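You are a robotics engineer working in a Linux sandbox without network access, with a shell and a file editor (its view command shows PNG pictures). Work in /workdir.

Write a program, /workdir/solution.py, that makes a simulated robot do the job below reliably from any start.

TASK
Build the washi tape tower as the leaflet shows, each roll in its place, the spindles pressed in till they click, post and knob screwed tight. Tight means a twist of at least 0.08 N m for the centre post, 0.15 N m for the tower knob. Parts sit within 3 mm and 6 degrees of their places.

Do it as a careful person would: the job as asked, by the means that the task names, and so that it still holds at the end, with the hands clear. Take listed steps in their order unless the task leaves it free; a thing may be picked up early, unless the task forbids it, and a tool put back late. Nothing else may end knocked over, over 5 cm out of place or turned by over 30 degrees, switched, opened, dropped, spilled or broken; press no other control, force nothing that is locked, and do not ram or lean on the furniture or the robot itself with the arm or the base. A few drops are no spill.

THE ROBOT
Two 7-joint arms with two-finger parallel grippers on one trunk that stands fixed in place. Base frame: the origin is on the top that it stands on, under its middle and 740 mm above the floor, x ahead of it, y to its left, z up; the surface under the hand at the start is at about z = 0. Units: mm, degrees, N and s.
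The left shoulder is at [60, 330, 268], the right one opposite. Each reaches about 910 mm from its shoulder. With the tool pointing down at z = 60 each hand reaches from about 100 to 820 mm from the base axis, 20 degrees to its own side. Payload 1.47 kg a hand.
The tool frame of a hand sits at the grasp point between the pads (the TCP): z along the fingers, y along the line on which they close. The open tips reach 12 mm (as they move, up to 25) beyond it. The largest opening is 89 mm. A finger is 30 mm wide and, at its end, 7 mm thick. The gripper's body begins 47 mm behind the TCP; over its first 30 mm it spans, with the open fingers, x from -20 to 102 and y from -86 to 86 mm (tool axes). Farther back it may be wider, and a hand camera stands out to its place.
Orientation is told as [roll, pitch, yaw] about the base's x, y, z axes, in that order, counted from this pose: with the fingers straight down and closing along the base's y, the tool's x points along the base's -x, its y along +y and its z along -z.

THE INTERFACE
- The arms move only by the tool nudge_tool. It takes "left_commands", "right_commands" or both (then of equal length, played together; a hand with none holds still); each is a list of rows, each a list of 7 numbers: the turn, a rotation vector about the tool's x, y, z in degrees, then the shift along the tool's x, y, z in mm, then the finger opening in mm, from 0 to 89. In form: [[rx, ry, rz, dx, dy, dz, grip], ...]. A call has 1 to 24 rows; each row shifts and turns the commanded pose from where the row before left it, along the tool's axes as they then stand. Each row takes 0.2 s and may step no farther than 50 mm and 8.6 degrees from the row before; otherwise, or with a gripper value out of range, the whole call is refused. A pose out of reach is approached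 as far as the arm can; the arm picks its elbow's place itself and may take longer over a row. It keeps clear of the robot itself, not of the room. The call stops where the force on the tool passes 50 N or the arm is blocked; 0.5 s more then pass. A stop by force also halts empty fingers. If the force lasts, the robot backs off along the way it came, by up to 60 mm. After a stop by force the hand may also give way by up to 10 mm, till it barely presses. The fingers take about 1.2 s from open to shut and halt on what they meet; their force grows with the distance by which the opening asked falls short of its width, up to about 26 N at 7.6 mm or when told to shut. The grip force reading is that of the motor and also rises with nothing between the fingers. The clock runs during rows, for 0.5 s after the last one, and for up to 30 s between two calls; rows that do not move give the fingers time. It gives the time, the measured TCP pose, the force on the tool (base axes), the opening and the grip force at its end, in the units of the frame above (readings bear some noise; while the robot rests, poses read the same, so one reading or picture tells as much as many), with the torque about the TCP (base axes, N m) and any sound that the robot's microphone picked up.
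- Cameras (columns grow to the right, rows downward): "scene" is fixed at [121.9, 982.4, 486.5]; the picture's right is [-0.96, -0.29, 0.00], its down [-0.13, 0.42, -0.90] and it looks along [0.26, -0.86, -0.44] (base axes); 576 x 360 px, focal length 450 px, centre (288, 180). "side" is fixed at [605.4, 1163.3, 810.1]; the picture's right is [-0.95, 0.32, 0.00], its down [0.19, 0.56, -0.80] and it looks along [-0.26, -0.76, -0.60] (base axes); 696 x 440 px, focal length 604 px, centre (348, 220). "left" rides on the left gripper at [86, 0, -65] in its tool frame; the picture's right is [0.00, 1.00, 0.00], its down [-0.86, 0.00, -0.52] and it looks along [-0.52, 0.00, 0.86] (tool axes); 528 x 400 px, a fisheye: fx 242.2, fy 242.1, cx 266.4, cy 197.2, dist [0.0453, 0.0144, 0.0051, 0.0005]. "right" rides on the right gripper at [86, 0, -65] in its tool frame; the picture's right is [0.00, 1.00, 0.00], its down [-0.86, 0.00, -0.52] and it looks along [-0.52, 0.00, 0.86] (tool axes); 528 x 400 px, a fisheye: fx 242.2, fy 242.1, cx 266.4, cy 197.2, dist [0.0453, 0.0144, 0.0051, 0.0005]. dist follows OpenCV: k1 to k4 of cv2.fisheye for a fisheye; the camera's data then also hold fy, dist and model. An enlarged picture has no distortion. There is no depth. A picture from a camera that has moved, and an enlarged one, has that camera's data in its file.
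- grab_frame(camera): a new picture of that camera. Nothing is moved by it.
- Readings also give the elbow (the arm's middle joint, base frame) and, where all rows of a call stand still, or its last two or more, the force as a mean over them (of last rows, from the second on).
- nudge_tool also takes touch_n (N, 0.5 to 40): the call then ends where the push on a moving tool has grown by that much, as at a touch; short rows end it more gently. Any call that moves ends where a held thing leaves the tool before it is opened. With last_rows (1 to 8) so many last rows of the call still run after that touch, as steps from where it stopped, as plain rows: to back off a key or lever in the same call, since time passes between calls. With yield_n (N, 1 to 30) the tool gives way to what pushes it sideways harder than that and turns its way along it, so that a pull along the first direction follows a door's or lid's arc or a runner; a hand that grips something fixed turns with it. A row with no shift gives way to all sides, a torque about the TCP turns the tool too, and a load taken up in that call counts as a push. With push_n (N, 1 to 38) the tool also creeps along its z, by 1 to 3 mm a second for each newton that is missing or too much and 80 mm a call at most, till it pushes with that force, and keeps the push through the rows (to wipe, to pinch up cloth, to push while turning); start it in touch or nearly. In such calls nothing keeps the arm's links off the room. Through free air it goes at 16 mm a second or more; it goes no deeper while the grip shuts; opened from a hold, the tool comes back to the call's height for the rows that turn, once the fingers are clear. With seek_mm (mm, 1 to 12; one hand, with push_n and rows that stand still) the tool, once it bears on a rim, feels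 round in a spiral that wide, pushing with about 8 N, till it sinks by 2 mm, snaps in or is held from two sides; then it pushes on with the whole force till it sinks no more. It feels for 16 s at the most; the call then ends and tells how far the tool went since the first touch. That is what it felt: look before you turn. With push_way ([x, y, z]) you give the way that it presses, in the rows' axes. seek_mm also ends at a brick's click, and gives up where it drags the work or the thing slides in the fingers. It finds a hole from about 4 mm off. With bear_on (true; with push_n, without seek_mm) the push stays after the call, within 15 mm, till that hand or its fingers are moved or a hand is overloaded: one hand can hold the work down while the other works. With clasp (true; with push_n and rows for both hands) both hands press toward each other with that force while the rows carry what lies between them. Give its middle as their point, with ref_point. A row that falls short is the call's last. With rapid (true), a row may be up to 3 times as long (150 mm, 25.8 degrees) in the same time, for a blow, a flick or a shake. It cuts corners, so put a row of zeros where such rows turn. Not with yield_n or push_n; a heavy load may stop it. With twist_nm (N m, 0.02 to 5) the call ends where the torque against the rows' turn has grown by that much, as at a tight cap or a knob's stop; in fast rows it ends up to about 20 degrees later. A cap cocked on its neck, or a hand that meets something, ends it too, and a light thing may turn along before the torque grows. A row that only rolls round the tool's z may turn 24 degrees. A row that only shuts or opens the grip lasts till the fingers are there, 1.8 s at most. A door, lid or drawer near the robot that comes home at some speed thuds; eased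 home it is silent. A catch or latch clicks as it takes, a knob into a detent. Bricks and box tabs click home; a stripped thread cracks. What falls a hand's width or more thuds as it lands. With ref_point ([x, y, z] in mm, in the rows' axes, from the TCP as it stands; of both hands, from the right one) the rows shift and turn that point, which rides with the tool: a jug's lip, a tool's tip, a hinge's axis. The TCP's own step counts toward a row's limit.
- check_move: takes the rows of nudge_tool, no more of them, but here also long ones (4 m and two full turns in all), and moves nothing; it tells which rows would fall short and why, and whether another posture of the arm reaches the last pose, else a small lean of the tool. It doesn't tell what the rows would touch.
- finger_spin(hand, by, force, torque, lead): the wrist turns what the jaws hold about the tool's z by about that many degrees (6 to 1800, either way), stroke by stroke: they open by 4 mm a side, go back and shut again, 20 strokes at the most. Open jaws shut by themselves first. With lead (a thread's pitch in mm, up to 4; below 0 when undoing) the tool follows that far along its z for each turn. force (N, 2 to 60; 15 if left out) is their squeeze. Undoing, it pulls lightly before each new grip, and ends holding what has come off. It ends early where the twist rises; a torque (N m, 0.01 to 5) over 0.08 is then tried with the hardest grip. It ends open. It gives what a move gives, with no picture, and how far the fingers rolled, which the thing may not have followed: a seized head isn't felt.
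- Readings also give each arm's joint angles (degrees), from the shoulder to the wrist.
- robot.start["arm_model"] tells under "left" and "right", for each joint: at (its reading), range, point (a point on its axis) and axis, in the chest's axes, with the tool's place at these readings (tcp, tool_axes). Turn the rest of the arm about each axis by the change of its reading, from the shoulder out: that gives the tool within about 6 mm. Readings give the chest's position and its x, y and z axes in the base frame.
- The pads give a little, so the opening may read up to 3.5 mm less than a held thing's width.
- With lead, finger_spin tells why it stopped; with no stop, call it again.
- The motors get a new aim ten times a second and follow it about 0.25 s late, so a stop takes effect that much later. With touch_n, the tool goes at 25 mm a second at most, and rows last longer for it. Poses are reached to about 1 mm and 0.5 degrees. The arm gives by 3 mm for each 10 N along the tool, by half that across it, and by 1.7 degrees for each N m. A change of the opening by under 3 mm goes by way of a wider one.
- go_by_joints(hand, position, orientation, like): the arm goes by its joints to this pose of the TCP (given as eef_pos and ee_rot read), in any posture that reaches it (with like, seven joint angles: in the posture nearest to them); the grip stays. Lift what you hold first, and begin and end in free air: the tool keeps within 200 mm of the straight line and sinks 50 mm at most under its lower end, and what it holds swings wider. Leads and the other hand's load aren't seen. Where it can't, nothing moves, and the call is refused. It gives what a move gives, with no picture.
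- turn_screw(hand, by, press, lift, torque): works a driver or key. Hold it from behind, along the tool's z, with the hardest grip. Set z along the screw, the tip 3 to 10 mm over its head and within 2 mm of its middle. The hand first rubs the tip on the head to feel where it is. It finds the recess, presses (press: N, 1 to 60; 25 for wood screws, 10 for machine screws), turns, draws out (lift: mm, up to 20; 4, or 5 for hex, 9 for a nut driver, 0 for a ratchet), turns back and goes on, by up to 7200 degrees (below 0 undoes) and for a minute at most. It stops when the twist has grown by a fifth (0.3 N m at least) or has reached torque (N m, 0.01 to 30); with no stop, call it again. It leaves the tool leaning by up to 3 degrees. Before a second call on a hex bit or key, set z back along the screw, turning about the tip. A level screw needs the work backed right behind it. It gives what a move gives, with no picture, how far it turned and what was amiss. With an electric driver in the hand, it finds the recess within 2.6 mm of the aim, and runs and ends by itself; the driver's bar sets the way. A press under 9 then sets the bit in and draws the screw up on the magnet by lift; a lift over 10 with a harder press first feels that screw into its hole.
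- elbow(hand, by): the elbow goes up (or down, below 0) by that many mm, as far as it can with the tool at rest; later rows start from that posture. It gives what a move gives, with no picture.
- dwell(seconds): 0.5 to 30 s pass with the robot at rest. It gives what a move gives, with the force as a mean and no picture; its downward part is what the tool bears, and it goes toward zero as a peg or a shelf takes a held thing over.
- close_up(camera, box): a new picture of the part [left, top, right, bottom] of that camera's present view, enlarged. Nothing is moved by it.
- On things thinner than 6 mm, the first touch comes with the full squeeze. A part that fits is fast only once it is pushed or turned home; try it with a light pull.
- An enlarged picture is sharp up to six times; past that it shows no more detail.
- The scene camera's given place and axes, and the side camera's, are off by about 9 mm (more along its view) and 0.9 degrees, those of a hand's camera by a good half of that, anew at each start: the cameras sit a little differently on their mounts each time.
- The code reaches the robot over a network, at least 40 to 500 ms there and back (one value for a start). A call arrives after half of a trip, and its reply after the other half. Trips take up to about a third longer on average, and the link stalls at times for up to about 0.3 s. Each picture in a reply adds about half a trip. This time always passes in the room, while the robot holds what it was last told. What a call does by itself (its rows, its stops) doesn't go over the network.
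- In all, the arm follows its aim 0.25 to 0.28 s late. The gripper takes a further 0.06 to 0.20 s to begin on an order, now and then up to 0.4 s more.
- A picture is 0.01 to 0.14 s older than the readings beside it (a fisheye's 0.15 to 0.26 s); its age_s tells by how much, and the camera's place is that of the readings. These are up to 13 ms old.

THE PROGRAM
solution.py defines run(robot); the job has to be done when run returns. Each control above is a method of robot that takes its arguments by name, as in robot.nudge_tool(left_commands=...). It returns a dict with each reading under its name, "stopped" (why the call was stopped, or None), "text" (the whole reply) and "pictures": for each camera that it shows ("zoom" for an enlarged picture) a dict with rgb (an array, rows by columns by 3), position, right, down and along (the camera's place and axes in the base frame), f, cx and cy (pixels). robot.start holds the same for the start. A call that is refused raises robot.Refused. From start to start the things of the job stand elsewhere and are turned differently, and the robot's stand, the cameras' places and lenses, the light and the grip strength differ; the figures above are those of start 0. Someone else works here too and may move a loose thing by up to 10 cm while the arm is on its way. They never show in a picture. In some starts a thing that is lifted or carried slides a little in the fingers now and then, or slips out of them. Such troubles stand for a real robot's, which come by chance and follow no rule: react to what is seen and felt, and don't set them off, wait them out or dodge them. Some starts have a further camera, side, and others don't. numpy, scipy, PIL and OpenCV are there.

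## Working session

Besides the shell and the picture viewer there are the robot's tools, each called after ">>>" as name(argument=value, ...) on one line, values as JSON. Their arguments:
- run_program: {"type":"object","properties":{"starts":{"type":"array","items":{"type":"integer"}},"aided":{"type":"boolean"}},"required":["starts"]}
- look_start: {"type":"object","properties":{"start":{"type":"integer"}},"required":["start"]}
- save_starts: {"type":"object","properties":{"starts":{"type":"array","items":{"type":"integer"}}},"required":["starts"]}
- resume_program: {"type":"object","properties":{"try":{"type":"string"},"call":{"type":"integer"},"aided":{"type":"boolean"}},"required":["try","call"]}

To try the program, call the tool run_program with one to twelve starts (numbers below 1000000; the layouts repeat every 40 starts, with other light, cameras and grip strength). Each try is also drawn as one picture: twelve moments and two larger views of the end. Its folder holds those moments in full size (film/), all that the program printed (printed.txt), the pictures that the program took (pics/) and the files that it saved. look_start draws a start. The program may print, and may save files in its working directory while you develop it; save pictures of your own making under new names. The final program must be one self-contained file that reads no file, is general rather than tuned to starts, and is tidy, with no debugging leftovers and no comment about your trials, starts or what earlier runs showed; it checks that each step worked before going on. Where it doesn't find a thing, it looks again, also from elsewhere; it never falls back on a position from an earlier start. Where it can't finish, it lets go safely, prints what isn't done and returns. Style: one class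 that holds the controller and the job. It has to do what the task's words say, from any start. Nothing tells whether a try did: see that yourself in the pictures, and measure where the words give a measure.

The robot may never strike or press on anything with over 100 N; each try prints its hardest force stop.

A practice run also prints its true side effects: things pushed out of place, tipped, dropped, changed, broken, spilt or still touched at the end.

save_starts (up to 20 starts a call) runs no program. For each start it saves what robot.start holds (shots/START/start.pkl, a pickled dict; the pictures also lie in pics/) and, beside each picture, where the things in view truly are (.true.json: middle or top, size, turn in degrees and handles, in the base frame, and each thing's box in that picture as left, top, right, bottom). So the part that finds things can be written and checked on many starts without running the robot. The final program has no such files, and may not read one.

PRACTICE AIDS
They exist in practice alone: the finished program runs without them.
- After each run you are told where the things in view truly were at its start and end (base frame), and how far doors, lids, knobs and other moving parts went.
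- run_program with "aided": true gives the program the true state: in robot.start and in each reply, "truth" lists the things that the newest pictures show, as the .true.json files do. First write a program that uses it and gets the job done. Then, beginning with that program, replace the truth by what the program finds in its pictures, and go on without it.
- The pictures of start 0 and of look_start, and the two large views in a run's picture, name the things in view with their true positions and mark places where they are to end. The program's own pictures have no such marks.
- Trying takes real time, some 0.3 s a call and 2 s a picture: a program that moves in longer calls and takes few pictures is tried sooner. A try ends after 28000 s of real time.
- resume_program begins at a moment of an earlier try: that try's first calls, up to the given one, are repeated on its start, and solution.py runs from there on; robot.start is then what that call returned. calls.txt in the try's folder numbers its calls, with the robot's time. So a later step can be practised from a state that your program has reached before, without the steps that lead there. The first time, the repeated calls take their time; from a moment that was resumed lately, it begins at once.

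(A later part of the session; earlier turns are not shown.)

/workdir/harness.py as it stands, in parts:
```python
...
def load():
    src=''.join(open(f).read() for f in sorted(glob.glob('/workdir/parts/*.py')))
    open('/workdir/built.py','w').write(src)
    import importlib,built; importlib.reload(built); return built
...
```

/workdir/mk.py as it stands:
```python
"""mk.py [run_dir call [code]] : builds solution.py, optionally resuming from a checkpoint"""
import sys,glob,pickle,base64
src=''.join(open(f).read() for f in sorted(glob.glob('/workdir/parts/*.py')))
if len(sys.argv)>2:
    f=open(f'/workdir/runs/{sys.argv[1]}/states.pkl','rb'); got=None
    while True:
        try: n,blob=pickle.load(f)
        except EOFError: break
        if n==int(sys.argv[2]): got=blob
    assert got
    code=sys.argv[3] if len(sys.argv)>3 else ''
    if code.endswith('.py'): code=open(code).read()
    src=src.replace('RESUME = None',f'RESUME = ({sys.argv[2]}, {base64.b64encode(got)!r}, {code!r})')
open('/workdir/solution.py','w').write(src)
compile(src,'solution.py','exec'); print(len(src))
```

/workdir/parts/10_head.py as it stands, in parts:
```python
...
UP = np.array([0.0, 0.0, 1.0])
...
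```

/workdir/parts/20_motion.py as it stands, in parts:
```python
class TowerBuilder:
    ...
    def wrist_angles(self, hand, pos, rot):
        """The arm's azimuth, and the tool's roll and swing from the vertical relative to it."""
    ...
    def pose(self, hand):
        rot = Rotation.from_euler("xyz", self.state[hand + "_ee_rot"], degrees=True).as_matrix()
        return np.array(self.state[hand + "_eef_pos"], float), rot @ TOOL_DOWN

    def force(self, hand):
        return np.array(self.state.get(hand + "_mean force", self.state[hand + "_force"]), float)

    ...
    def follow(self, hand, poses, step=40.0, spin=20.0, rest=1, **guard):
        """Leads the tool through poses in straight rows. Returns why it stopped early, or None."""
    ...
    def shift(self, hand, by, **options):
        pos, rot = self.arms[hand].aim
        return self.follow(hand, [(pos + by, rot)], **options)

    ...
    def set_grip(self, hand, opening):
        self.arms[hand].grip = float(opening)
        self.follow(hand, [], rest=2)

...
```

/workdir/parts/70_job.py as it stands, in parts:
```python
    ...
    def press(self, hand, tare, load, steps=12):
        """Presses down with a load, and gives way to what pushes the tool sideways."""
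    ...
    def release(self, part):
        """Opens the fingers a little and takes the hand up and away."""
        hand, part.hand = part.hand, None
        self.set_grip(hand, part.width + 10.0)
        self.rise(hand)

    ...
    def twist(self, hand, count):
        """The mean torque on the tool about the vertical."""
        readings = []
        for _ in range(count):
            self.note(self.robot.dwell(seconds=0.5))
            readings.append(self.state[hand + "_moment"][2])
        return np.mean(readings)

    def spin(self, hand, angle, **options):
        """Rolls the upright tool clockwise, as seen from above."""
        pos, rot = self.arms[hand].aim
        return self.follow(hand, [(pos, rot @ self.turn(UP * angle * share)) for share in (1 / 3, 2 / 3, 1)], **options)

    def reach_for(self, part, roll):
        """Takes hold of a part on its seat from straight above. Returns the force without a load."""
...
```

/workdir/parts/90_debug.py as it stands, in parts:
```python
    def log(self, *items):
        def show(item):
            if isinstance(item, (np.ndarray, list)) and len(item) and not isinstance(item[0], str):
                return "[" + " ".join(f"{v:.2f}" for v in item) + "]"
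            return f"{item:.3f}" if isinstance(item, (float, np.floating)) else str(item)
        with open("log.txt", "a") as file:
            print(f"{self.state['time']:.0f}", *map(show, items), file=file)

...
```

>>> run_program(starts=[0,2,3,4])

```text
start 0: the program ran to its end; ended at 1748 s after 863 calls; force stops 0; side effects: none; picture: runs/017_start0/film.png
truly, at the start (base frame, mm): tape tower base middle [368.0, 117.0, 13.0], turned -85.0 degrees; three-armed plate middle [178.0, -109.0, 5.0], turned -83.0 degrees; maple washi roll middle [236.0, 106.0, 8.0], turned -20.0 degrees; striped washi roll middle [197.0, 172.0, 8.0], turned -91.0 degrees; daisy washi roll middle [376.0, 431.0, 8.0], turned 7.0 degrees; spotted washi roll middle [502.0, 482.0, 8.0], turned -114.0 degrees; fern washi roll middle [300.0, 246.0, 8.0], turned 179.0 degrees; striped washi roll middle [493.0, 197.0, 8.0], turned 85.0 degrees; starry washi roll middle [191.0, 263.0, 8.0], turned -119.0 degrees; spotted washi roll middle [180.0, 381.0, 8.0], turned 82.0 degrees; maple washi roll middle [100.0, 455.0, 15.0], turned -4.0 degrees; fern washi roll middle [302.0, 339.0, 8.0], turned 175.0 degrees; starry washi roll middle [379.0, 298.0, 8.0], turned -84.0 degrees; centre post middle [493.0, -18.0, 46.0], turned -97.0 degrees; tape spindle middle [328.0, -130.0, 41.0], turned 93.0 degrees; tape spindle middle [438.0, -246.0, 41.0], turned -15.0 degrees
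truly, at the end (base frame, mm): tape tower base middle [366.0, 110.0, 13.0], turned -92.0 degrees; three-armed plate middle [374.0, 109.0, 86.0], turned -92.0 degrees; maple washi roll middle [344.0, 150.0, 23.0], turned 112.0 degrees; striped washi roll middle [344.0, 152.0, 38.0], turned -93.0 degrees; daisy washi roll middle [345.0, 151.0, 53.0], turned -56.0 degrees; spotted washi roll middle [345.0, 150.0, 68.0], turned 168.0 degrees; fern washi roll middle [341.0, 71.0, 23.0], turned 12.0 degrees; striped washi roll middle [341.0, 71.0, 38.0], turned 130.0 degrees; starry washi roll middle [342.0, 70.0, 53.0], turned 149.0 degrees; spotted washi roll middle [342.0, 72.0, 68.0], turned -71.0 degrees; maple washi roll middle [412.0, 109.0, 30.0], turned -80.0 degrees; fern washi roll middle [412.0, 109.0, 53.0], turned 172.0 degrees; starry washi roll middle [412.0, 108.0, 68.0], turned -86.0 degrees; centre post middle [366.0, 110.0, 57.0], turned -98.0 degrees; tape spindle middle [412.0, 109.0, 48.0], turned 150.0 degrees; tape spindle middle [344.0, 151.0, 48.0], turned -17.0 degrees
green roll: it is not in the fingers
green roll: the right arm does not reach [228. 306.  83.]
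knob: the base is not where it was seen

start 2: the program ran to its end; ended at 1509 s after 916 calls; force stops 0; side effects: none; picture: runs/017_start2/film.png
truly, at the start (base frame, mm): tape tower base middle [425.0, 412.0, 13.0], turned -81.0 degrees; three-armed plate middle [199.0, 244.0, 5.0], turned -16.0 degrees; maple washi roll middle [298.0, 385.0, 8.0], turned 10.0 degrees; striped washi roll middle [317.0, 677.0, 8.0], turned -102.0 degrees; daisy washi roll middle [90.0, 640.0, 8.0], turned 65.0 degrees; spotted washi roll middle [555.0, 690.0, 8.0], turned 123.0 degrees; fern washi roll middle [470.0, 702.0, 8.0], turned -179.0 degrees; striped washi roll middle [416.0, 599.0, 8.0], turned 122.0 degrees; starry washi roll middle [495.0, 579.0, 8.0], turned 68.0 degrees; spotted washi roll middle [178.0, 750.0, 8.0], turned 53.0 degrees; maple washi roll middle [253.0, 780.0, 15.0], turned 129.0 degrees; fern washi roll middle [175.0, 536.0, 8.0], turned 178.0 degrees; starry washi roll middle [188.0, 419.0, 8.0], turned 16.0 degrees; centre post middle [387.0, 258.0, 46.0], turned -98.0 degrees; tape spindle middle [255.0, 623.0, 41.0], turned -87.0 degrees; tape spindle middle [229.0, 499.0, 41.0], turned -12.0 degrees
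truly, at the end (base frame, mm): tape tower base middle [424.0, 425.0, 13.0], turned -96.0 degrees; three-armed plate middle [421.0, 433.0, 85.0], turned 23.0 degrees; maple washi roll middle [405.0, 466.0, 23.0], turned -115.0 degrees; striped washi roll middle [407.0, 466.0, 38.0], turned 143.0 degrees; daisy washi roll middle [407.0, 467.0, 53.0], turned -78.0 degrees; spotted washi roll middle [405.0, 468.0, 68.0], turned -4.0 degrees; fern washi roll middle [397.0, 388.0, 23.0], turned -171.0 degrees; striped washi roll middle [397.0, 389.0, 38.0], turned 127.0 degrees; starry washi roll middle [396.0, 388.0, 53.0], turned -43.0 degrees; spotted washi roll middle [397.0, 388.0, 68.0], turned 33.0 degrees; maple washi roll middle [469.0, 420.0, 30.0], turned 63.0 degrees; fern washi roll middle [470.0, 420.0, 53.0], turned 110.0 degrees; starry washi roll middle [469.0, 420.0, 68.0], turned -7.0 degrees; centre post middle [424.0, 425.0, 57.0], turned -48.0 degrees; tape spindle middle [397.0, 388.0, 47.0], turned -93.0 degrees; tape spindle middle [405.0, 467.0, 47.0], turned -122.0 degrees
teal roll: it is not in the fingers

start 3: the program ran to its end; ended at 1561 s after 856 calls; force stops 0; side effects: none; picture: runs/017_start3/film.png
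truly, at the start (base frame, mm): tape tower base middle [386.0, 15.0, 13.0], turned -90.0 degrees; three-armed plate middle [170.0, -176.0, 5.0], turned -7.0 degrees; maple washi roll middle [387.0, 376.0, 8.0], turned 16.0 degrees; striped washi roll middle [182.0, 104.0, 8.0], turned 74.0 degrees; daisy washi roll middle [304.0, 391.0, 8.0], turned -93.0 degrees; spotted washi roll middle [368.0, -120.0, 8.0], turned -68.0 degrees; fern washi roll middle [420.0, 132.0, 8.0], turned 69.0 degrees; striped washi roll middle [364.0, 201.0, 8.0], turned -72.0 degrees; starry washi roll middle [500.0, 80.0, 8.0], turned -95.0 degrees; spotted washi roll middle [327.0, 266.0, 8.0], turned -176.0 degrees; maple washi roll middle [196.0, -41.0, 15.0], turned -136.0 degrees; fern washi roll middle [226.0, 350.0, 8.0], turned 26.0 degrees; starry washi roll middle [97.0, 138.0, 8.0], turned -39.0 degrees; centre post middle [470.0, -119.0, 46.0], turned -81.0 degrees; tape spindle middle [402.0, -181.0, 41.0], turned -136.0 degrees; tape spindle middle [300.0, 140.0, 41.0], turned 35.0 degrees
truly, at the end (base frame, mm): tape tower base middle [400.0, 14.0, 13.0], turned -100.0 degrees; three-armed plate middle [408.0, 12.0, 86.0], turned -100.0 degrees; maple washi roll middle [384.0, 58.0, 23.0], turned -69.0 degrees; striped washi roll middle [384.0, 57.0, 38.0], turned 79.0 degrees; daisy washi roll middle [385.0, 57.0, 53.0], turned -178.0 degrees; spotted washi roll middle [386.0, 57.0, 68.0], turned -80.0 degrees; fern washi roll middle [370.0, -21.0, 23.0], turned -138.0 degrees; striped washi roll middle [369.0, -23.0, 38.0], turned -159.0 degrees; starry washi roll middle [371.0, -22.0, 53.0], turned -59.0 degrees; spotted washi roll middle [372.0, -21.0, 68.0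], turned 66.0 degrees; maple washi roll middle [444.0, 5.0, 30.0], turned -71.0 degrees; fern washi roll middle [446.0, 5.0, 53.0], turned 15.0 degrees; starry washi roll middle [445.0, 6.0, 68.0], turned 25.0 degrees; centre post middle [400.0, 14.0, 57.0], turned -92.0 degrees; tape spindle middle [445.0, 6.0, 48.0], turned -87.0 degrees; tape spindle middle [370.0, -21.0, 48.0], turned -51.0 degrees
knob: the base is not where it was seen

start 4: the program ran to its end; ended at 1511 s after 825 calls; force stops 0; side effects: none; picture: runs/017_start4/film.png
truly, at the start (base frame, mm): tape tower base middle [408.0, 86.0, 13.0], turned -90.0 degrees; three-armed plate middle [209.0, -119.0, 5.0], turned -48.0 degrees; maple washi roll middle [418.0, 256.0, 8.0], turned -73.0 degrees; striped washi roll middle [573.0, 425.0, 8.0], turned 126.0 degrees; daisy washi roll middle [342.0, 220.0, 8.0], turned -96.0 degrees; spotted washi roll middle [333.0, 393.0, 8.0], turned -39.0 degrees; fern washi roll middle [96.0, 414.0, 8.0], turned 71.0 degrees; striped washi roll middle [448.0, 413.0, 8.0], turned 122.0 degrees; starry washi roll middle [178.0, 473.0, 8.0], turned -31.0 degrees; spotted washi roll middle [494.0, 305.0, 8.0], turned 59.0 degrees; maple washi roll middle [358.0, 465.0, 15.0], turned 14.0 degrees; fern washi roll middle [99.0, 186.0, 8.0], turned -57.0 degrees; starry washi roll middle [228.0, 167.0, 8.0], turned 114.0 degrees; centre post middle [419.0, -69.0, 46.0], turned -82.0 degrees; tape spindle middle [259.0, 317.0, 41.0], turned -97.0 degrees; tape spindle middle [241.0, 29.0, 41.0], turned -164.0 degrees
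truly, at the end (base frame, mm): tape tower base middle [410.0, 86.0, 13.0], turned -89.0 degrees; three-armed plate middle [406.0, 94.0, 86.0], turned 31.0 degrees; maple washi roll middle [387.0, 126.0, 23.0], turned -116.0 degrees; striped washi roll middle [387.0, 125.0, 38.0], turned 8.0 degrees; daisy washi roll middle [387.0, 125.0, 53.0], turned -138.0 degrees; spotted washi roll middle [387.0, 126.0, 68.0], turned -112.0 degrees; fern washi roll middle [387.0, 46.0, 23.0], turned -124.0 degrees; striped washi roll middle [388.0, 47.0, 38.0], turned -14.0 degrees; starry washi roll middle [389.0, 46.0, 53.0], turned 166.0 degrees; spotted washi roll middle [388.0, 46.0, 68.0], turned 105.0 degrees; maple washi roll middle [458.0, 87.0, 30.0], turned -31.0 degrees; fern washi roll middle [457.0, 87.0, 53.0], turned 17.0 degrees; starry washi roll middle [456.0, 86.0, 68.0], turned 161.0 degrees; centre post middle [410.0, 86.0, 57.0], turned -66.0 degrees; tape spindle middle [388.0, 46.0, 48.0], turned -111.0 degrees; tape spindle middle [456.0, 87.0, 48.0], turned -103.0 degrees
```

```bash
cd /workdir; for n in 0 2 3 4; do echo "== $n"; grep -E "tighten|stroke|TROUBLE|inspect (knob|centre|plate)" runs/017_start$n/log.txt | cut -c1-110; done
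```

```text
== 0
223 inspect centre post [0.05 -0.45 3.48] q 0.584
239 stroke 0 [367.20 116.20 76.00] [0.08 -1.04 3.38] -140.248 False 
254 stroke 1 [365.70 114.70 75.40] [1.63 0.05 2.45] -139.744 False 
270 stroke 2 [364.50 112.40 74.80] [0.57 -3.13 2.87] -140.100 False 
287 stroke 3 [363.50 111.10 73.90] [2.73 -1.32 1.13] -140.142 False 
304 stroke 4 [362.30 110.00 73.20] [-0.21 1.89 5.13] -139.604 False 
317 stroke 5 [360.90 109.20 72.90] [-0.89 -0.22 0.26] 110.271 True 
338    tighten 0.056 [-2.05 -1.67 4.23] [361.30 107.90 73.10] 
348    tighten 0.060 [-2.18 -1.42 4.45] [361.20 108.10 73.00] 
358    tighten 0.090 [-2.57 0.30 5.05] [361.30 108.30 73.00] 
368    tighten 0.094 [-2.14 -1.38 4.46] [361.30 108.40 72.80] 
378    tighten 0.082 [-2.08 -1.33 4.52] [360.90 108.20 72.60] 
387    tighten 0.108 [-1.33 0.12 2.79] [360.90 108.40 72.30] 
399    tighten 0.032 [-4.22 0.54 6.39] [360.70 108.30 72.00] 
411    tighten 0.078 [0.53 1.81 4.31] [361.10 109.20 72.00] 
421    tighten 0.092 [0.35 1.44 4.30] [361.50 109.40 71.90] 
431    tighten 0.080 [-0.21 1.59 4.57] [361.40 109.40 71.60] 
431 stroke 6 [361.40 109.40 71.60] [-0.21 1.59 4.57] 49.709 False 
437 inspect centre post [-0.42 0.02 -0.42] q 0.700
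680 TROUBLE green roll it is not in the fingers [300.10 245.70 27.90] 0.000 
776 TROUBLE green roll the right arm does not reach [228. 306.  83.] [257.60 262.50 209.70] 62.000 
1310 inspect plate [0.09 -0.16 -0.17] q 0.734
1375 inspect knob [0.16 -0.16 6.48] q 0.480
1392 stroke 0 [362.10 108.80 131.60] [2.07 2.33 3.37] -140.056 False 
1407 stroke 1 [361.80 108.80 129.70] [-0.94 0.54 3.02] -140.068 False 
1423 stroke 2 [362.40 108.70 127.90] [0.63 2.57 3.09] -140.403 False 
1439 stroke 3 [362.10 108.80 126.40] [-1.96 -0.06 3.50] -140.346 False 
1454 stroke 4 [362.00 108.90 124.70] [-0.56 0.34 3.34] -140.334 False 
1470 stroke 5 [361.70 109.20 123.10] [-1.13 -1.88 3.27] -140.704 False 
1485 stroke 6 [361.60 109.00 121.50] [-2.47 -0.57 4.63] -140.653 False 
1501 stroke 7 [361.20 108.00 120.00] [0.87 0.86 0.86] -56.682 True 
1522    tighten 0.028 [-1.82 1.42 5.86] [361.50 107.80 119.90] 
1532    tighten 0.056 [-2.48 1.71 5.62] [361.70 107.80 119.90] 
1532 stroke 8 [361.70 107.80 119.90] [-2.48 1.71 5.62] 122.048 False 
1542 stroke 9 [362.60 107.60 119.20] [-0.27 -0.74 -0.12] 138.722 True 
1561    tighten 0.072 [-0.85 -1.14 4.81] [362.70 107.40 119.20] 
1574    tighten 0.060 [-1.81 -0.07 7.07] [362.80 107.00 118.30] 
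1584    tighten 0.044 [-1.67 -0.38 4.62] [362.80 107.30 117.80] 
1584 stroke 10 [362.80 107.30 117.80] [-1.67 -0.38 4.62] 112.978 False 
1595 stroke 11 [361.80 106.80 117.70] [-2.06 -2.15 1.17] 139.306 True 
1614    tighten 0.078 [-1.18 0.67 4.60] [364.10 107.60 118.00] 
1628    tighten 0.082 [-2.05 1.91 7.56] [364.00 107.20 117.50] 
1638    tighten 0.086 [-0.82 1.76 4.74] [363.80 107.30 117.00] 
1649    tighten 0.086 [-0.45 0.18 3.46] [363.70 107.90 116.30] 
1661    tighten 0.076 [1.59 0.37 5.61] [363.70 107.90 115.70] 
1671    tighten 0.174 [-1.13 0.43 5.03] [363.40 107.80 115.20] 
1683    tighten 0.234 [-3.38 1.60 8.97] [362.90 107.60 115.00] 
1696    tighten 0.190 [-3.58 1.45 9.41] [362.30 107.70 115.00] 
1708    tighten 0.160 [-2.07 0.63 6.61] [361.50 108.00 115.00] 
1718    tighten 0.278 [-2.57 2.59 7.72] [361.50 108.60 115.00] 
1718 stroke 12 [361.50 108.60 115.00] [-2.57 2.59 7.72] 50.140 False 
1724 TROUBLE knob the base is not where it was seen [361.90 109.70 165.50] 36.900 
1736 inspect knob [0.02 0.18 -0.56] q 0.644
== 2
205 inspect centre post [0.03 -0.12 3.44] q 0.559
219 stroke 0 [425.40 409.70 75.70] [-4.49 -2.64 5.16] -139.797 False 
237 stroke 1 [424.70 413.00 73.60] [-3.03 0.48 4.79] -140.953 False 
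253 stroke 2 [425.60 415.70 71.50] [-2.90 0.34 5.77] -140.292 False 
268 stroke 3 [424.90 417.50 69.50] [-2.72 -0.87 5.12] -140.818 False 
284 stroke 4 [424.30 419.30 66.80] [-1.54 -3.26 4.66] -140.847 False 
299 stroke 5 [425.00 422.10 64.70] [-0.06 -0.54 1.39] 110.777 True 
314    tighten 0.082 [0.16 -1.99 3.85] [425.80 421.80 65.00] 
322    tighten 0.108 [-1.17 -2.48 6.51] [425.90 421.60 64.90] 
331    tighten 0.116 [0.69 -1.75 3.46] [425.50 422.20 64.90] 
340    tighten 0.072 [0.21 -2.04 4.41] [424.80 422.80 64.80] 
348    tighten 0.102 [-1.71 0.56 5.62] [424.60 423.10 64.70] 
356    tighten 0.084 [-0.80 -1.98 5.40] [424.80 422.30 64.60] 
364    tighten 0.048 [-1.65 -1.97 4.09] [425.00 422.60 64.40] 
372    tighten 0.140 [-1.23 -1.73 5.57] [424.70 422.40 64.30] 
380    tighten 0.028 [-2.55 -1.44 4.41] [424.90 422.40 63.90] 
380 stroke 6 [424.90 422.40 63.90] [-2.55 -1.44 4.41] 58.503 False 
387 inspect centre post [-0.20 -0.19 -0.41] q 0.569
744 TROUBLE teal roll it is not in the fingers [415.70 598.10 27.90] 0.000 
1105 inspect plate [0.77 0.21 0.01] q 0.725
1169 inspect knob [-0.08 -0.05 6.57] q 0.479
1184 stroke 0 [423.50 423.30 132.40] [-1.99 1.39 5.00] -139.560 False 
1200 stroke 1 [423.10 423.50 130.50] [1.40 2.77 3.28] -139.971 False 
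1216 stroke 2 [422.90 422.60 128.90] [-1.99 -1.03 4.80] -139.836 False 
1233 stroke 3 [422.80 422.40 127.40] [-0.84 -0.65 4.63] -140.104 False 
1249 stroke 4 [422.50 422.80 126.50] [-2.05 -3.34 6.70] -140.175 False 
1262 stroke 5 [422.80 422.70 125.20] [-1.31 -1.25 3.03] -139.955 False 
1278 stroke 6 [423.50 423.40 123.90] [-1.69 -0.64 4.92] -139.941 False 
1296 stroke 7 [421.70 422.80 122.90] [-0.77 0.24 0.64] -58.418 True pop
1315    tighten 0.056 [-2.62 -0.06 6.55] [423.00 422.30 122.40] pop
1323    tighten 0.066 [-0.86 -0.94 5.90] [422.80 422.20 122.40] pop
1331    tighten 0.100 [0.11 -0.48 3.90] [422.40 422.30 122.30] pop
1341    tighten 0.096 [-0.91 -0.33 5.99] [423.20 423.20 121.70] pop
1349    tighten 0.088 [-1.55 -0.49 4.28] [423.00 423.20 121.30] pop
1358    tighten 0.102 [-0.47 -0.97 5.60] [422.80 423.40 121.00] pop
1367    tighten 0.102 [-1.71 -0.08 4.20] [423.40 422.90 120.40] pop
1376    tighten 0.086 [-0.31 0.10 5.57] [422.90 423.00 119.40] pop
1384    tighten 0.108 [-2.09 0.32 6.57] [423.00 423.20 119.20] pop
1392    tighten 0.102 [-0.13 0.74 5.90] [422.50 422.30 119.00] pop
1392 stroke 8 [422.50 422.30 119.00] [-0.13 0.74 5.90] 50.262 False pop
1403 stroke 9 [423.30 423.30 118.80] [-0.66 -1.79 -0.45] 138.903 True pop
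1422    tighten 0.110 [-1.19 0.10 4.23] [423.60 424.00 118.60] pop
1431    tighten 0.088 [-0.23 0.76 5.59] [424.30 423.70 118.00] pop
1439    tighten 0.084 [-0.61 -0.63 6.46] [424.10 423.70 117.60] pop
1447    tighten 0.108 [0.34 -0.38 3.50] [423.60 423.20 117.10] pop
1457    tighten 0.112 [0.71 -0.65 4.04] [423.30 423.80 116.80] pop
1466    tighten 0.086 [-1.19 -1.61 6.50] [423.40 423.60 115.80] pop
1474    tighten 0.136 [-0.22 -0.42 5.55] [423.50 424.00 115.40] pop
1482    tighten 0.220 [-2.66 -1.90 8.24] [423.90 423.60 115.20] pop
1490    tighten 0.160 [-0.54 -2.16 6.06] [423.40 423.00 115.10] pop
1498    tighten 0.248 [-2.30 -1.34 8.95] [423.10 423.20 115.10] pop
1498 stroke 10 [423.10 423.20 115.10] [-2.30 -1.34 8.95] 50.306 False pop
1503 inspect knob [-0.61 0.31 0.59] q 0.524
== 3
204 inspect centre post [0.02 -0.34 3.87] q 0.672
219 stroke 0 [386.60 11.70 75.60] [1.15 -0.30 3.44] -140.009 False 
234 stroke 1 [385.80 10.50 73.70] [-1.87 1.28 2.77] -140.294 False 
249 stroke 2 [385.60 9.80 71.70] [-1.26 0.62 4.59] -140.655 False 
269 stroke 3 [385.90 9.80 69.20] [-1.49 3.14 6.48] -140.005 False 
284 stroke 4 [385.90 9.50 67.60] [-2.02 3.62 6.37] -140.544 False 
297 stroke 5 [384.80 9.30 66.60] [-0.02 -0.88 0.43] 105.569 True 
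315    tighten 0.088 [-1.56 1.11 4.41] [385.20 9.40 66.40] 
324    tighten 0.088 [-0.90 -0.07 2.56] [385.00 8.90 66.40] 
334    tighten 0.054 [-2.50 0.09 6.13] [384.80 8.20 66.20] 
344    tighten 0.104 [-2.77 -1.36 5.93] [384.40 7.60 65.90] 
352    tighten 0.076 [-1.07 0.15 4.62] [384.70 8.90 65.80] 
361    tighten 0.066 [-1.42 1.60 5.00] [385.60 9.70 65.60] 
370    tighten 0.104 [0.00 2.33 4.95] [385.90 9.80 65.40] 
379    tighten 0.044 [-1.42 1.66 5.28] [385.00 9.40 65.60] 
388    tighten 0.130 [-1.05 0.78 2.58] [385.00 9.80 65.50] 
399    tighten 0.072 [0.10 0.79 4.11] [385.90 10.10 65.20] 
399 stroke 6 [385.90 10.10 65.20] [0.10 0.79 4.11] 49.698 False 
404 inspect centre post [-0.22 -0.01 0.13] q 0.700
1132 inspect plate [0.05 -0.24 0.12] q 0.742
1215 inspect knob [0.07 -0.32 6.67] q 0.488
1230 stroke 0 [387.00 11.80 131.50] [2.87 0.44 1.78] -140.212 False 
1245 stroke 1 [389.00 12.90 129.60] [-1.04 4.13 2.53] -139.931 False 
1263 stroke 2 [389.40 13.00 127.90] [-0.19 -0.20 4.48] -140.140 False 
1281 stroke 3 [389.80 12.90 125.40] [-1.13 0.39 6.66] -139.866 False 
1299 stroke 4 [389.60 12.50 123.70] [-3.80 2.29 7.30] -139.800 False 
1318 stroke 5 [392.10 13.10 121.80] [0.13 2.91 5.19] -140.083 False 
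1338 stroke 6 [392.20 13.10 119.30] [0.17 1.68 2.68] -140.226 False 
1356 stroke 7 [393.00 13.10 117.90] [0.07 0.17 -0.86] -60.185 True 
1377    tighten 0.044 [0.78 -0.10 5.65] [392.90 12.70 118.00] 
1386    tighten 0.066 [0.62 -0.48 3.73] [392.70 12.50 117.80] 
1396    tighten 0.096 [-1.84 0.87 7.63] [392.80 11.90 117.40] 
1405    tighten 0.088 [-0.01 -0.09 5.92] [392.60 12.20 116.80] 
1414    tighten 0.040 [-1.00 0.33 5.07] [392.40 12.00 116.30] 
1414 stroke 8 [392.40 12.00 116.30] [-1.00 0.33 5.07] 94.776 False 
1425 stroke 9 [391.90 11.50 115.70] [-1.97 -0.21 0.99] 138.854 True 
1446    tighten 0.066 [-0.65 0.34 3.86] [392.50 11.30 116.10] 
1457    tighten 0.080 [-1.20 0.33 3.75] [392.40 11.40 115.40] 
1467    tighten 0.096 [-1.56 -0.98 6.24] [392.10 11.60 115.30] 
1476    tighten 0.206 [-3.70 0.44 7.33] [392.00 11.20 115.10] 
1485    tighten 0.202 [-1.70 0.57 6.90] [392.40 11.60 115.20] 
1494    tighten 0.144 [-3.40 0.31 8.15] [391.90 11.50 115.00] 
1504    tighten 0.262 [-3.41 -0.07 8.06] [390.80 11.80 115.00] 
1512    tighten 0.244 [-3.57 2.07 9.04] [391.80 11.90 114.90] 
1523    tighten 0.256 [-3.44 2.03 9.12] [390.90 12.10 115.20] 
1535    tighten 0.158 [-2.45 2.70 7.08] [390.70 12.40 115.20] 
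1535 stroke 10 [390.70 12.40 115.20] [-2.45 2.70 7.08] 50.142 False 
1541 TROUBLE knob the base is not where it was seen [390.80 13.00 166.20] 36.900 
1551 inspect knob [0.09 0.30 0.10] q 0.626
== 4
200 inspect centre post [-0.03 -0.47 3.68] q 0.679
214 stroke 0 [407.80 87.00 77.10] [-2.81 -1.01 2.94] -139.721 False 
229 stroke 1 [406.80 86.50 76.20] [-0.61 1.39 2.49] -140.318 False 
245 stroke 2 [405.50 85.90 75.30] [-1.38 2.02 5.43] -139.783 False 
262 stroke 3 [405.20 85.90 74.30] [0.45 3.58 4.64] -139.476 False 
276 stroke 4 [404.50 85.30 73.40] [-1.75 0.76 3.67] -140.176 False 
288 stroke 5 [403.00 84.30 73.10] [-0.85 0.15 -0.03] 115.215 True 
307    tighten 0.066 [-2.57 0.69 6.57] [403.70 83.80 72.60] 
316    tighten 0.066 [-2.47 -0.85 5.81] [403.60 83.90 72.60] 
325    tighten 0.090 [-1.77 -0.76 5.45] [403.30 83.70 72.40] 
334    tighten 0.064 [-2.21 1.51 6.49] [403.40 84.00 72.10] 
343    tighten 0.130 [-1.10 -1.48 3.70] [402.80 83.80 72.00] 
356    tighten 0.050 [-1.40 0.98 4.53] [403.10 84.10 71.80] 
365    tighten 0.076 [-0.59 2.50 4.59] [403.40 84.40 71.60] 
374    tighten 0.114 [0.87 0.41 3.24] [403.50 84.90 71.40] 
385    tighten 0.060 [0.05 0.03 3.51] [403.30 84.80 71.00] 
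395    tighten 0.108 [-2.93 1.67 7.29] [402.80 84.30 70.80] 
395 stroke 6 [402.80 84.30 70.80] [-2.93 1.67 7.29] 50.134 False 
401 inspect centre post [-0.52 0.02 -0.49] q 0.714
1133 inspect plate [-0.33 0.28 0.22] q 0.734
1224 inspect knob [-0.11 -0.52 6.31] q 0.503
1241 stroke 0 [406.70 85.50 131.40] [-1.78 -0.20 1.71] -139.708 False 
1257 stroke 1 [406.70 85.60 130.10] [-1.00 1.02 4.39] -139.856 False 
1273 stroke 2 [406.80 85.50 127.80] [-2.73 0.37 4.74] -139.891 False 
1290 stroke 3 [407.00 85.40 125.50] [-2.22 2.12 4.40] -140.157 False 
1306 stroke 4 [407.00 85.40 123.90] [-3.53 -0.28 3.71] -139.795 False 
1322 stroke 5 [406.90 85.40 122.10] [0.24 -0.57 3.04] -139.812 False 
1338 stroke 6 [407.20 85.50 120.50] [-0.66 0.03 4.50] -140.084 False 
1354 stroke 7 [407.10 85.50 118.60] [-0.02 -0.10 0.48] -56.487 True 
1375    tighten 0.040 [-3.16 1.39 6.43] [407.70 85.00 119.00] 
1384    tighten 0.044 [-1.95 0.34 5.19] [407.60 85.00 118.90] 
1384 stroke 8 [407.60 85.00 118.90] [-1.95 0.34 5.19] 121.740 False 
1395 stroke 9 [407.50 85.00 118.80] [-1.38 0.27 0.08] 138.947 True 
1413    tighten 0.094 [-1.68 0.16 5.50] [408.40 84.20 118.60] 
1422    tighten 0.078 [-1.03 -0.56 3.63] [408.30 84.30 118.10] 
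1433    tighten 0.070 [-1.68 0.36 5.30] [408.10 84.10 117.50] 
1442    tighten 0.082 [0.55 1.03 3.36] [408.00 84.50 117.00] 
1452    tighten 0.092 [-1.76 0.50 5.86] [407.90 84.50 116.60] 
1461    tighten 0.080 [-2.05 0.97 4.57] [408.10 85.20 115.70] 
1472    tighten 0.108 [-0.96 1.97 4.66] [407.90 85.20 115.10] 
1482    tighten 0.174 [-3.09 1.68 7.46] [407.20 85.00 115.10] 
1492    tighten 0.130 [-3.05 2.01 7.40] [407.80 85.20 115.10] 
1500    tighten 0.246 [-2.67 1.50 8.20] [407.80 85.20 115.10] 
1500 stroke 10 [407.80 85.20 115.10] [-2.67 1.50 8.20] 50.540 False 
1505 inspect knob [-0.41 -0.05 0.62] q 0.553
```

View /workdir/runs/017_start0/film.png

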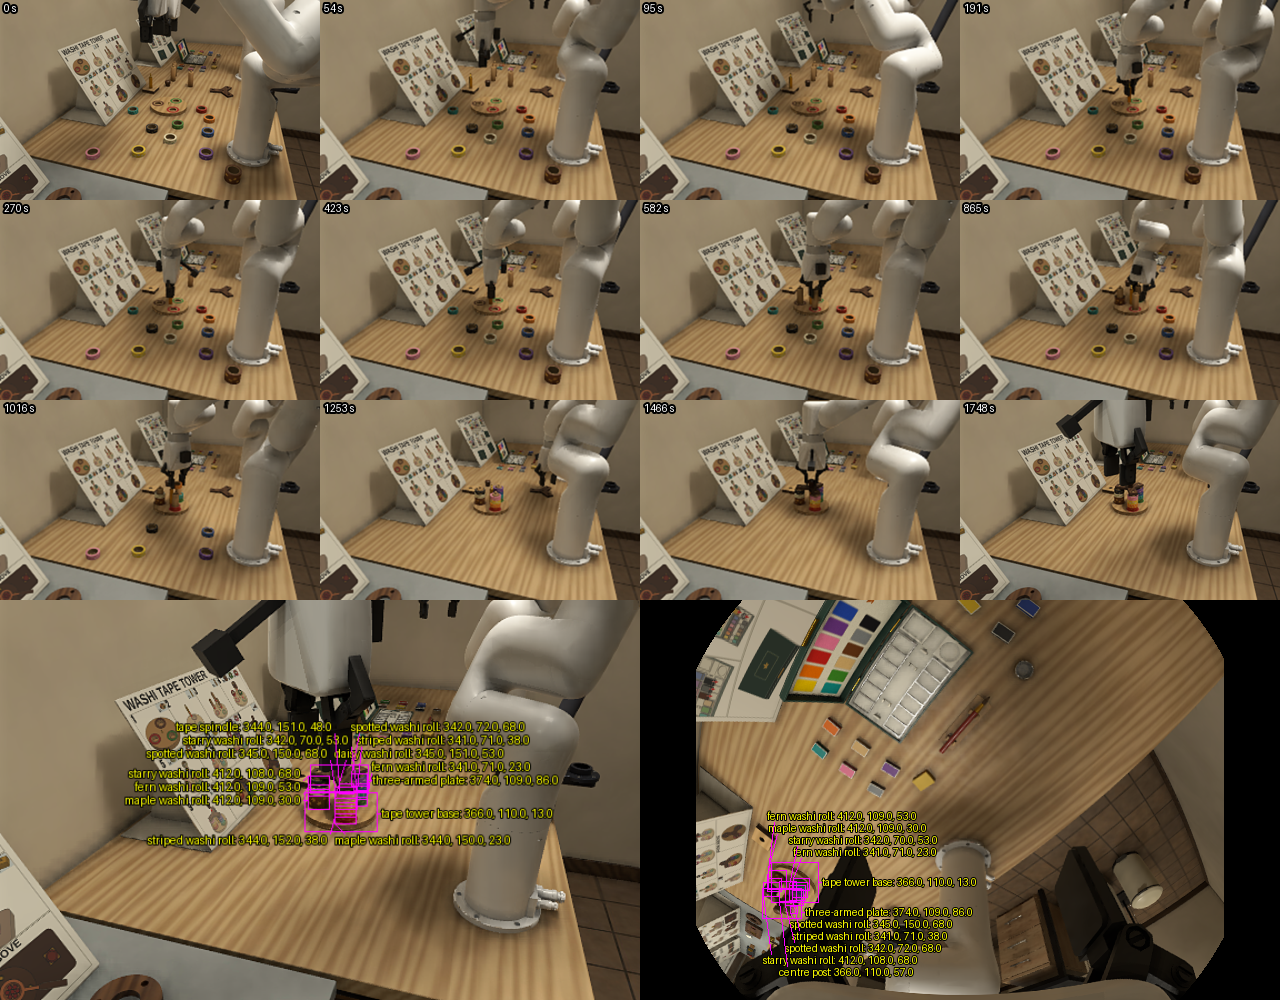

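```bash
cd /workdir && python3 -c "
import json;d=json.load(open('shots/0/pics/000_scene.true.json'));print(d.keys());print(d['things'][:2])"; grep -n checkpoint runs/017_start2/log.txt | tail -3; grep -n -A14 "^680 TROUBLE" runs/017_start0/log.txt | cut -c1-140 | head -40; grep -n -A16 "^776 TROUBLE" runs/017_start0/log.txt | cut -c1-140; grep -B3 -A3 "^1296 stroke" runs/017_start2/log.txt; grep -h -o "pop" runs/*/log.txt runs/*/printed.txt | wc -l; grep -l pop runs/*/log.txt runs/*/printed.txt
```

```text
dict_keys(['time_s', 'things'])
[{'name': 'tape tower base', 'centre': [368.0, 117.0, 13.0], 'size': [148.0, 148.0, 25.0], 'yaw': -85.0, 'tilt': 0, 'foot_top_z': [0.0, 25.0], 'box': [271, 174, 337, 210]}, {'name': 'three-armed plate', 'centre': [178.0, -109.0, 5.0], 'size': [119.0, 103.0, 9.0], 'yaw': -83.0, 'tilt': 0, 'foot_top_z': [0.0, 9.0], 'box': [378, 155, 420, 176]}]
333:1038 checkpoint 615
373:1105 checkpoint 662
407:1162 checkpoint 700
197:680 TROUBLE green roll it is not in the fingers [300.10 245.70 27.90] 0.000 
198-680 checkpoint 334
199-710   found cream roll [301.25 338.50 0.00] [0.00 0.00 1.00] 1.386 [0.23 -0.12 -0.18] 0.230
200-710   found green roll [227.98 305.88 0.00] [0.00 0.00 1.00] 1.187 [-0.30 -0.37 -0.01] 0.776
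201-710   found orange roll [196.69 171.26 0.00] [0.00 0.00 1.00] 1.169 [-0.19 0.27 0.40] 1.554
202-710   found black roll [378.25 297.97 0.00] [0.00 0.00 1.00] 1.158 [-0.71 -0.10 -0.22] 1.487
203-710   found blue roll [190.41 262.59 0.00] [0.00 0.00 1.00] 1.157 [-0.32 -0.30 -0.72] 1.965
204-734 plan green roll right lean 0.000 heading 60.000 20.999
205-768 calibrated right 0.709 [361.59 109.05 0.00] [-2.59 0.28 4.82 -0.25 0.17 -0.13]
206-776 TROUBLE green roll the right arm does not reach [228. 306.  83.] [257.60 262.50 209.70] 62.000 
207-776 checkpoint 369
208-802   found cream roll [302.09 338.62 0.00] [0.00 0.00 1.00] 1.363 [0.29 -0.13 -0.23] 0.818
209-802   found orange roll [197.64 171.54 0.00] [0.00 0.00 1.00] 1.229 [-0.20 0.24 0.39] 1.023
210-802   found blue roll [190.76 263.27 0.00] [0.00 0.00 1.00] 1.200 [-0.35 -0.24 -0.68] 1.142
211-802   found purple roll [179.95 380.36 0.00] [0.00 0.00 1.00] 1.142 [-0.41 0.08 -0.60] 1.662
206:776 TROUBLE green roll the right arm does not reach [228. 306.  83.] [257.60 262.50 209.70] 62.000 
207-776 checkpoint 369
208-802   found cream roll [302.09 338.62 0.00] [0.00 0.00 1.00] 1.363 [0.29 -0.13 -0.23] 0.818
209-802   found orange roll [197.64 171.54 0.00] [0.00 0.00 1.00] 1.229 [-0.20 0.24 0.39] 1.023
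210-802   found blue roll [190.76 263.27 0.00] [0.00 0.00 1.00] 1.200 [-0.35 -0.24 -0.68] 1.142
211-802   found purple roll [179.95 380.36 0.00] [0.00 0.00 1.00] 1.142 [-0.41 0.08 -0.60] 1.662
212-802   found green roll [228.34 306.11 0.00] [0.00 0.00 1.00] 1.056 [-0.38 -0.44 0.01] 2.136
213-802 check right [228.34 306.11 27.60] right hand would fall short: row 10, 11, 12, 13, 14, 15 (row 10: the arm would meet the other arm;
214-802 check right [228.34 306.11 27.60] right hand would fall short: row 11, 12, 13, 14, 15, 16 (row 11: the arm would meet the other arm;
215-802 check right [228.34 306.11 27.60] right hand would fall short: row 6, 7, 8 (row 6: the arm would meet the other arm; short by 37.0 m
216-802 check right [228.34 306.11 27.60] right hand would fall short: row 15, 16, 17 (row 15: the arm would meet the other arm; short by 5.
217-802 check right [228.34 306.11 27.60] right hand would fall short: row 5, 6, 7, 8 (row 5: the arm would meet the other arm; short by 24.
218-802 check right [228.34 306.11 27.60] right hand would fall short: row 10, 11, 12, 13, 14 (row 10: the arm would meet the other arm; sho
219-828 plan green roll left lean 15.000 heading 45.000 10.953
220-835 pick green roll [227.36 306.79 0.02] [-0.98 0.68 0.02] q 0.405
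221-845 gripped 40.800 26.000 [6.24 -0.00 29.90]
222-856      try [0.50 0.51 0.01] [-0.03 0.32 -0.00] 0.531
1290      press [423.00 423.10 123.60] [-4.27 -2.40 7.61] 
1292      press [423.00 423.10 123.60] [-4.38 -0.90 9.15] 
1293      press [422.90 423.10 123.60] [-1.20 -0.92 6.05] 
1296 stroke 7 [421.70 422.80 122.90] [-0.77 0.24 0.64] -58.418 True pop
1304      press [422.70 422.70 122.50] [-0.41 -1.26 0.00] pop
1306      press [422.70 422.70 122.50] [-1.03 -2.71 3.93] pop
1307      press [422.80 422.60 122.40] [-2.30 -0.76 6.48] pop
76
runs/017_start2/log.txt
```

```bash
cd /workdir && cat > exp1.py <<'E'
def experiment(self):
    part = self.parts[-1]
    def truth(tag):
        r = self.robot.close_up(camera="left", box=[226, 190, 306, 270])
        out = []
        for t in r.get("truth", []):
            if any(k in t["name"] for k in ("knob", "base", "post", "plate", "spindle")):
                out.append(f"{t['name'].split()[-1]} z{t['foot_top_z'][0]} y{t['yaw']}" + (f" t{t['tilt']}" if t["tilt"] else ""))
        self.log("TRUTH", tag, " | ".join(out), self.heard)
        self.heard = ""
    tare = self.reach_for(part, 140.0); hand = part.hand
    z = self.pose(hand)[0][2]
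    truth("start")
    def regrip(z):
        self.follow(hand, [(self.pose(hand)[0], self.arms[hand].aim[1])], rest=0)
        self.set_grip(hand, part.width + 9.0)
        self.spin(hand, self.wrist_angles(hand, *self.arms[hand].aim)[1] - 140.0, rest=0)
        self.shift(hand, (z - self.pose(hand)[0][2]) * UP, rest=3)
        tare = self.force(hand)
        self.set_grip(hand, 0.0)
        self.follow(hand, [], rest=3)
        return tare
    for stroke in range(7):
        self.press(hand, tare, 3.0)
        stopped = self.spin(hand, 280.0, rest=0, twist_nm=0.055)
        self.log("stroke", self.pose(hand)[0], self.force(hand) - tare, stopped)
        truth(stroke)
        z -= 0.78
        tare = regrip(z)
    self.press(hand, tare, 3.0)
    stopped = self.spin(hand, 280.0, spin=6.0, rest=0, twist_nm=0.05)
    self.log("slow", self.pose(hand)[0], self.wrist_angles(hand, *self.pose(hand))[1], self.state["text"][:400])
    truth("snug")
    for load, limit in ((3.0, 0.08), (3.0, 0.12), (3.0, 0.17), (0.0, 0.17), (7.0, 0.17), (10.0, 0.17)):
        tare = regrip(z - 0.5)
        self.press(hand, tare, load)
        before = self.wrist_angles(hand, *self.pose(hand))[1]
        stopped = self.spin(hand, 24.0, spin=2.0, rest=0, twist_nm=limit)
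        self.log("tight", load, limit, "turned", before - self.wrist_angles(hand, *self.pose(hand))[1], bool(stopped), self.state[hand + "_moment"], self.force(hand) - tare, self.pose(hand)[0], self.twist(hand, 4))
        truth(f"{load} {limit}")
    self.release(part)
    truth("end")
    part.done = True
experiment(self)
E
python3 mk.py 017_start2 700 exp1.py; sed -n 699,701p runs/017_start2/calls.txt
```

```text
110723
699 1161.2 s nudge_tool
700 1162.3 s nudge_tool
701 1162.5 s check_move
```

>>> resume_program(try="017_start2", call=700, aided=true)

```text
start 2: the program ran to its end; ended at 1447 s after 170 calls; force stops 0; side effects: none; picture: runs/018_start2/film.png
truly, at the start (base frame, mm): tape tower base middle [425.0, 412.0, 13.0], turned -81.0 degrees; three-armed plate middle [199.0, 244.0, 5.0], turned -16.0 degrees; maple washi roll middle [298.0, 385.0, 8.0], turned 10.0 degrees; striped washi roll middle [317.0, 677.0, 8.0], turned -102.0 degrees; daisy washi roll middle [90.0, 640.0, 8.0], turned 65.0 degrees; spotted washi roll middle [555.0, 690.0, 8.0], turned 123.0 degrees; fern washi roll middle [470.0, 702.0, 8.0], turned -179.0 degrees; striped washi roll middle [416.0, 599.0, 8.0], turned 122.0 degrees; starry washi roll middle [495.0, 579.0, 8.0], turned 68.0 degrees; spotted washi roll middle [178.0, 750.0, 8.0], turned 53.0 degrees; maple washi roll middle [253.0, 780.0, 15.0], turned 129.0 degrees; fern washi roll middle [175.0, 536.0, 8.0], turned 178.0 degrees; starry washi roll middle [188.0, 419.0, 8.0], turned 16.0 degrees; centre post middle [387.0, 258.0, 46.0], turned -98.0 degrees; tape spindle middle [255.0, 623.0, 41.0], turned -87.0 degrees; tape spindle middle [229.0, 499.0, 41.0], turned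 -12.0 degrees
truly, at the end (base frame, mm): tape tower base middle [420.0, 419.0, 13.0], turned 90.0 degrees; three-armed plate middle [289.0, 280.0, 5.0], turned -13.0 degrees; maple washi roll middle [298.0, 385.0, 8.0], turned 10.0 degrees; striped washi roll middle [317.0, 677.0, 8.0], turned -102.0 degrees; daisy washi roll middle [90.0, 640.0, 8.0], turned 65.0 degrees; spotted washi roll middle [555.0, 690.0, 8.0], turned 123.0 degrees; fern washi roll middle [470.0, 702.0, 8.0], turned -179.0 degrees; striped washi roll middle [416.0, 599.0, 8.0], turned 122.0 degrees; starry washi roll middle [495.0, 579.0, 8.0], turned 68.0 degrees; spotted washi roll middle [178.0, 750.0, 8.0], turned 53.0 degrees; maple washi roll middle [261.0, 626.0, 21.0], turned -25.0 degrees; fern washi roll middle [175.0, 536.0, 8.0], turned 178.0 degrees; starry washi roll middle [188.0, 419.0, 8.0], turned 16.0 degrees; centre post middle [420.0, 419.0, 57.0], turned 102.0 degrees; tape spindle middle [443.0, 459.0, 48.0], turned 92.0 degrees; tape spindle middle [410.0, 373.0, 28.0], turned 100.0 degrees
```

```bash
cd /workdir; head -30 runs/018_start2/log.txt | cut -c1-160; cat runs/018_start2/printed.txt | head; diff <(head -700 runs/017_start2/calls.txt) <(head -700 runs/018_start2/calls.txt) | head -20; wc -l runs/018_start2/calls.txt
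```

```text
1162 resumed 1158.800
1166   tower [424.69 423.56 0.04] [-0.42 -1.68 0.37] 1.357 q 0.642
1166 inspect knob [0.17 -0.37 6.07] q 0.496
1172 gripped 27.500 28.000 [-0.05 -0.00 42.17]
1174 TRUTH start base z0.0 y-89.0 | plate z0.0 y-13.0 | post z15.0 y-77.0 | spindle z6.0 y-87.0 | spindle z10.0 y-79.0 t90 
1174      press [425.00 424.50 132.20] [0.91 0.98 0.24] 
1176      press [424.90 424.50 132.20] [0.95 1.38 0.02] 
1177      press [425.00 424.50 132.20] [-0.86 0.62 3.11] 
1181 stroke [425.10 423.90 131.60] [-0.69 0.35 2.24] None
1181 TRUTH 0 base z0.0 y-89.0 | plate z0.0 y-13.0 | post z15.0 y-77.0 | spindle z6.0 y-87.0 | spindle z10.0 y-79.0 t90 
1192      press [425.30 423.60 132.10] [0.96 1.31 0.33] 
1194      press [425.60 423.90 132.10] [-1.57 1.04 4.85] 
1196      press [425.50 423.50 132.20] [0.12 1.96 2.52] 
1199 stroke [424.70 423.10 131.30] [1.53 -2.20 -0.44] None
1199 TRUTH 1 base z0.0 y-92.0 | plate z0.0 y-13.0 | post z15.0 y-80.0 | spindle z6.0 y-90.0 | spindle z10.0 y-82.0 t90 
1211      press [424.80 422.70 130.20] [0.05 0.16 -0.08] 
1213      press [424.60 422.80 130.20] [1.62 -1.18 2.12] 
1216 stroke [424.70 422.40 129.30] [-0.41 0.10 -0.21] None
1216 TRUTH 2 base z0.0 y-92.0 | plate z0.0 y-13.0 | post z15.0 y-80.0 | spindle z6.0 y-90.0 | spindle z10.0 y-82.0 t90 
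1228      press [424.70 421.70 129.50] [1.40 1.26 0.90] 
1229      press [424.70 421.70 129.50] [1.69 1.73 1.05] 
1231      press [424.80 422.00 129.40] [-1.61 1.96 3.26] 
1235 stroke [424.40 422.00 129.40] [-0.21 0.06 0.80] None
1235 TRUTH 3 base z1.0 y-171.0 | plate z0.0 y-13.0 | post z16.0 y-160.0 | spindle z7.0 y-169.0 | spindle z11.0 y-162.0 t90 
1247      press [424.80 420.90 129.10] [-0.37 -0.74 0.01] 
1248      press [424.80 420.90 129.10] [-1.06 -1.34 2.72] 
1253 stroke [423.70 420.90 128.30] [-0.09 -0.37 0.21] None
1253 TRUTH 4 base z0.0 y-174.0 | plate z0.0 y-13.0 | post z15.0 y-163.0 | spindle z6.0 y-172.0 | spindle z10.0 y-165.0 t90 
1265      press [423.50 420.20 127.80] [-0.72 -1.78 0.42] 
1266      press [423.70 420.00 127.70] [-1.27 -2.02 2.20] 
3,700c3,700
< 3 7.2 s nudge_tool
< 4 9.9 s go_by_joints
< 5 11.0 s nudge_tool
< 6 11.3 s check_move
< 7 16.8 s nudge_tool
< 8 19.5 s nudge_tool
< 9 20.7 s nudge_tool
< 10 20.9 s grab_frame
< 11 26.2 s close_up
< 12 26.8 s check_move
< 13 32.3 s nudge_tool
< 14 36.3 s nudge_tool
< 15 37.5 s nudge_tool
< 16 37.7 s grab_frame
< 17 43.4 s close_up
< 18 44.0 s check_move
< 19 47.2 s nudge_tool
< 20 47.4 s close_up
< 21 48.1 s check_move
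870 runs/018_start2/calls.txt
```

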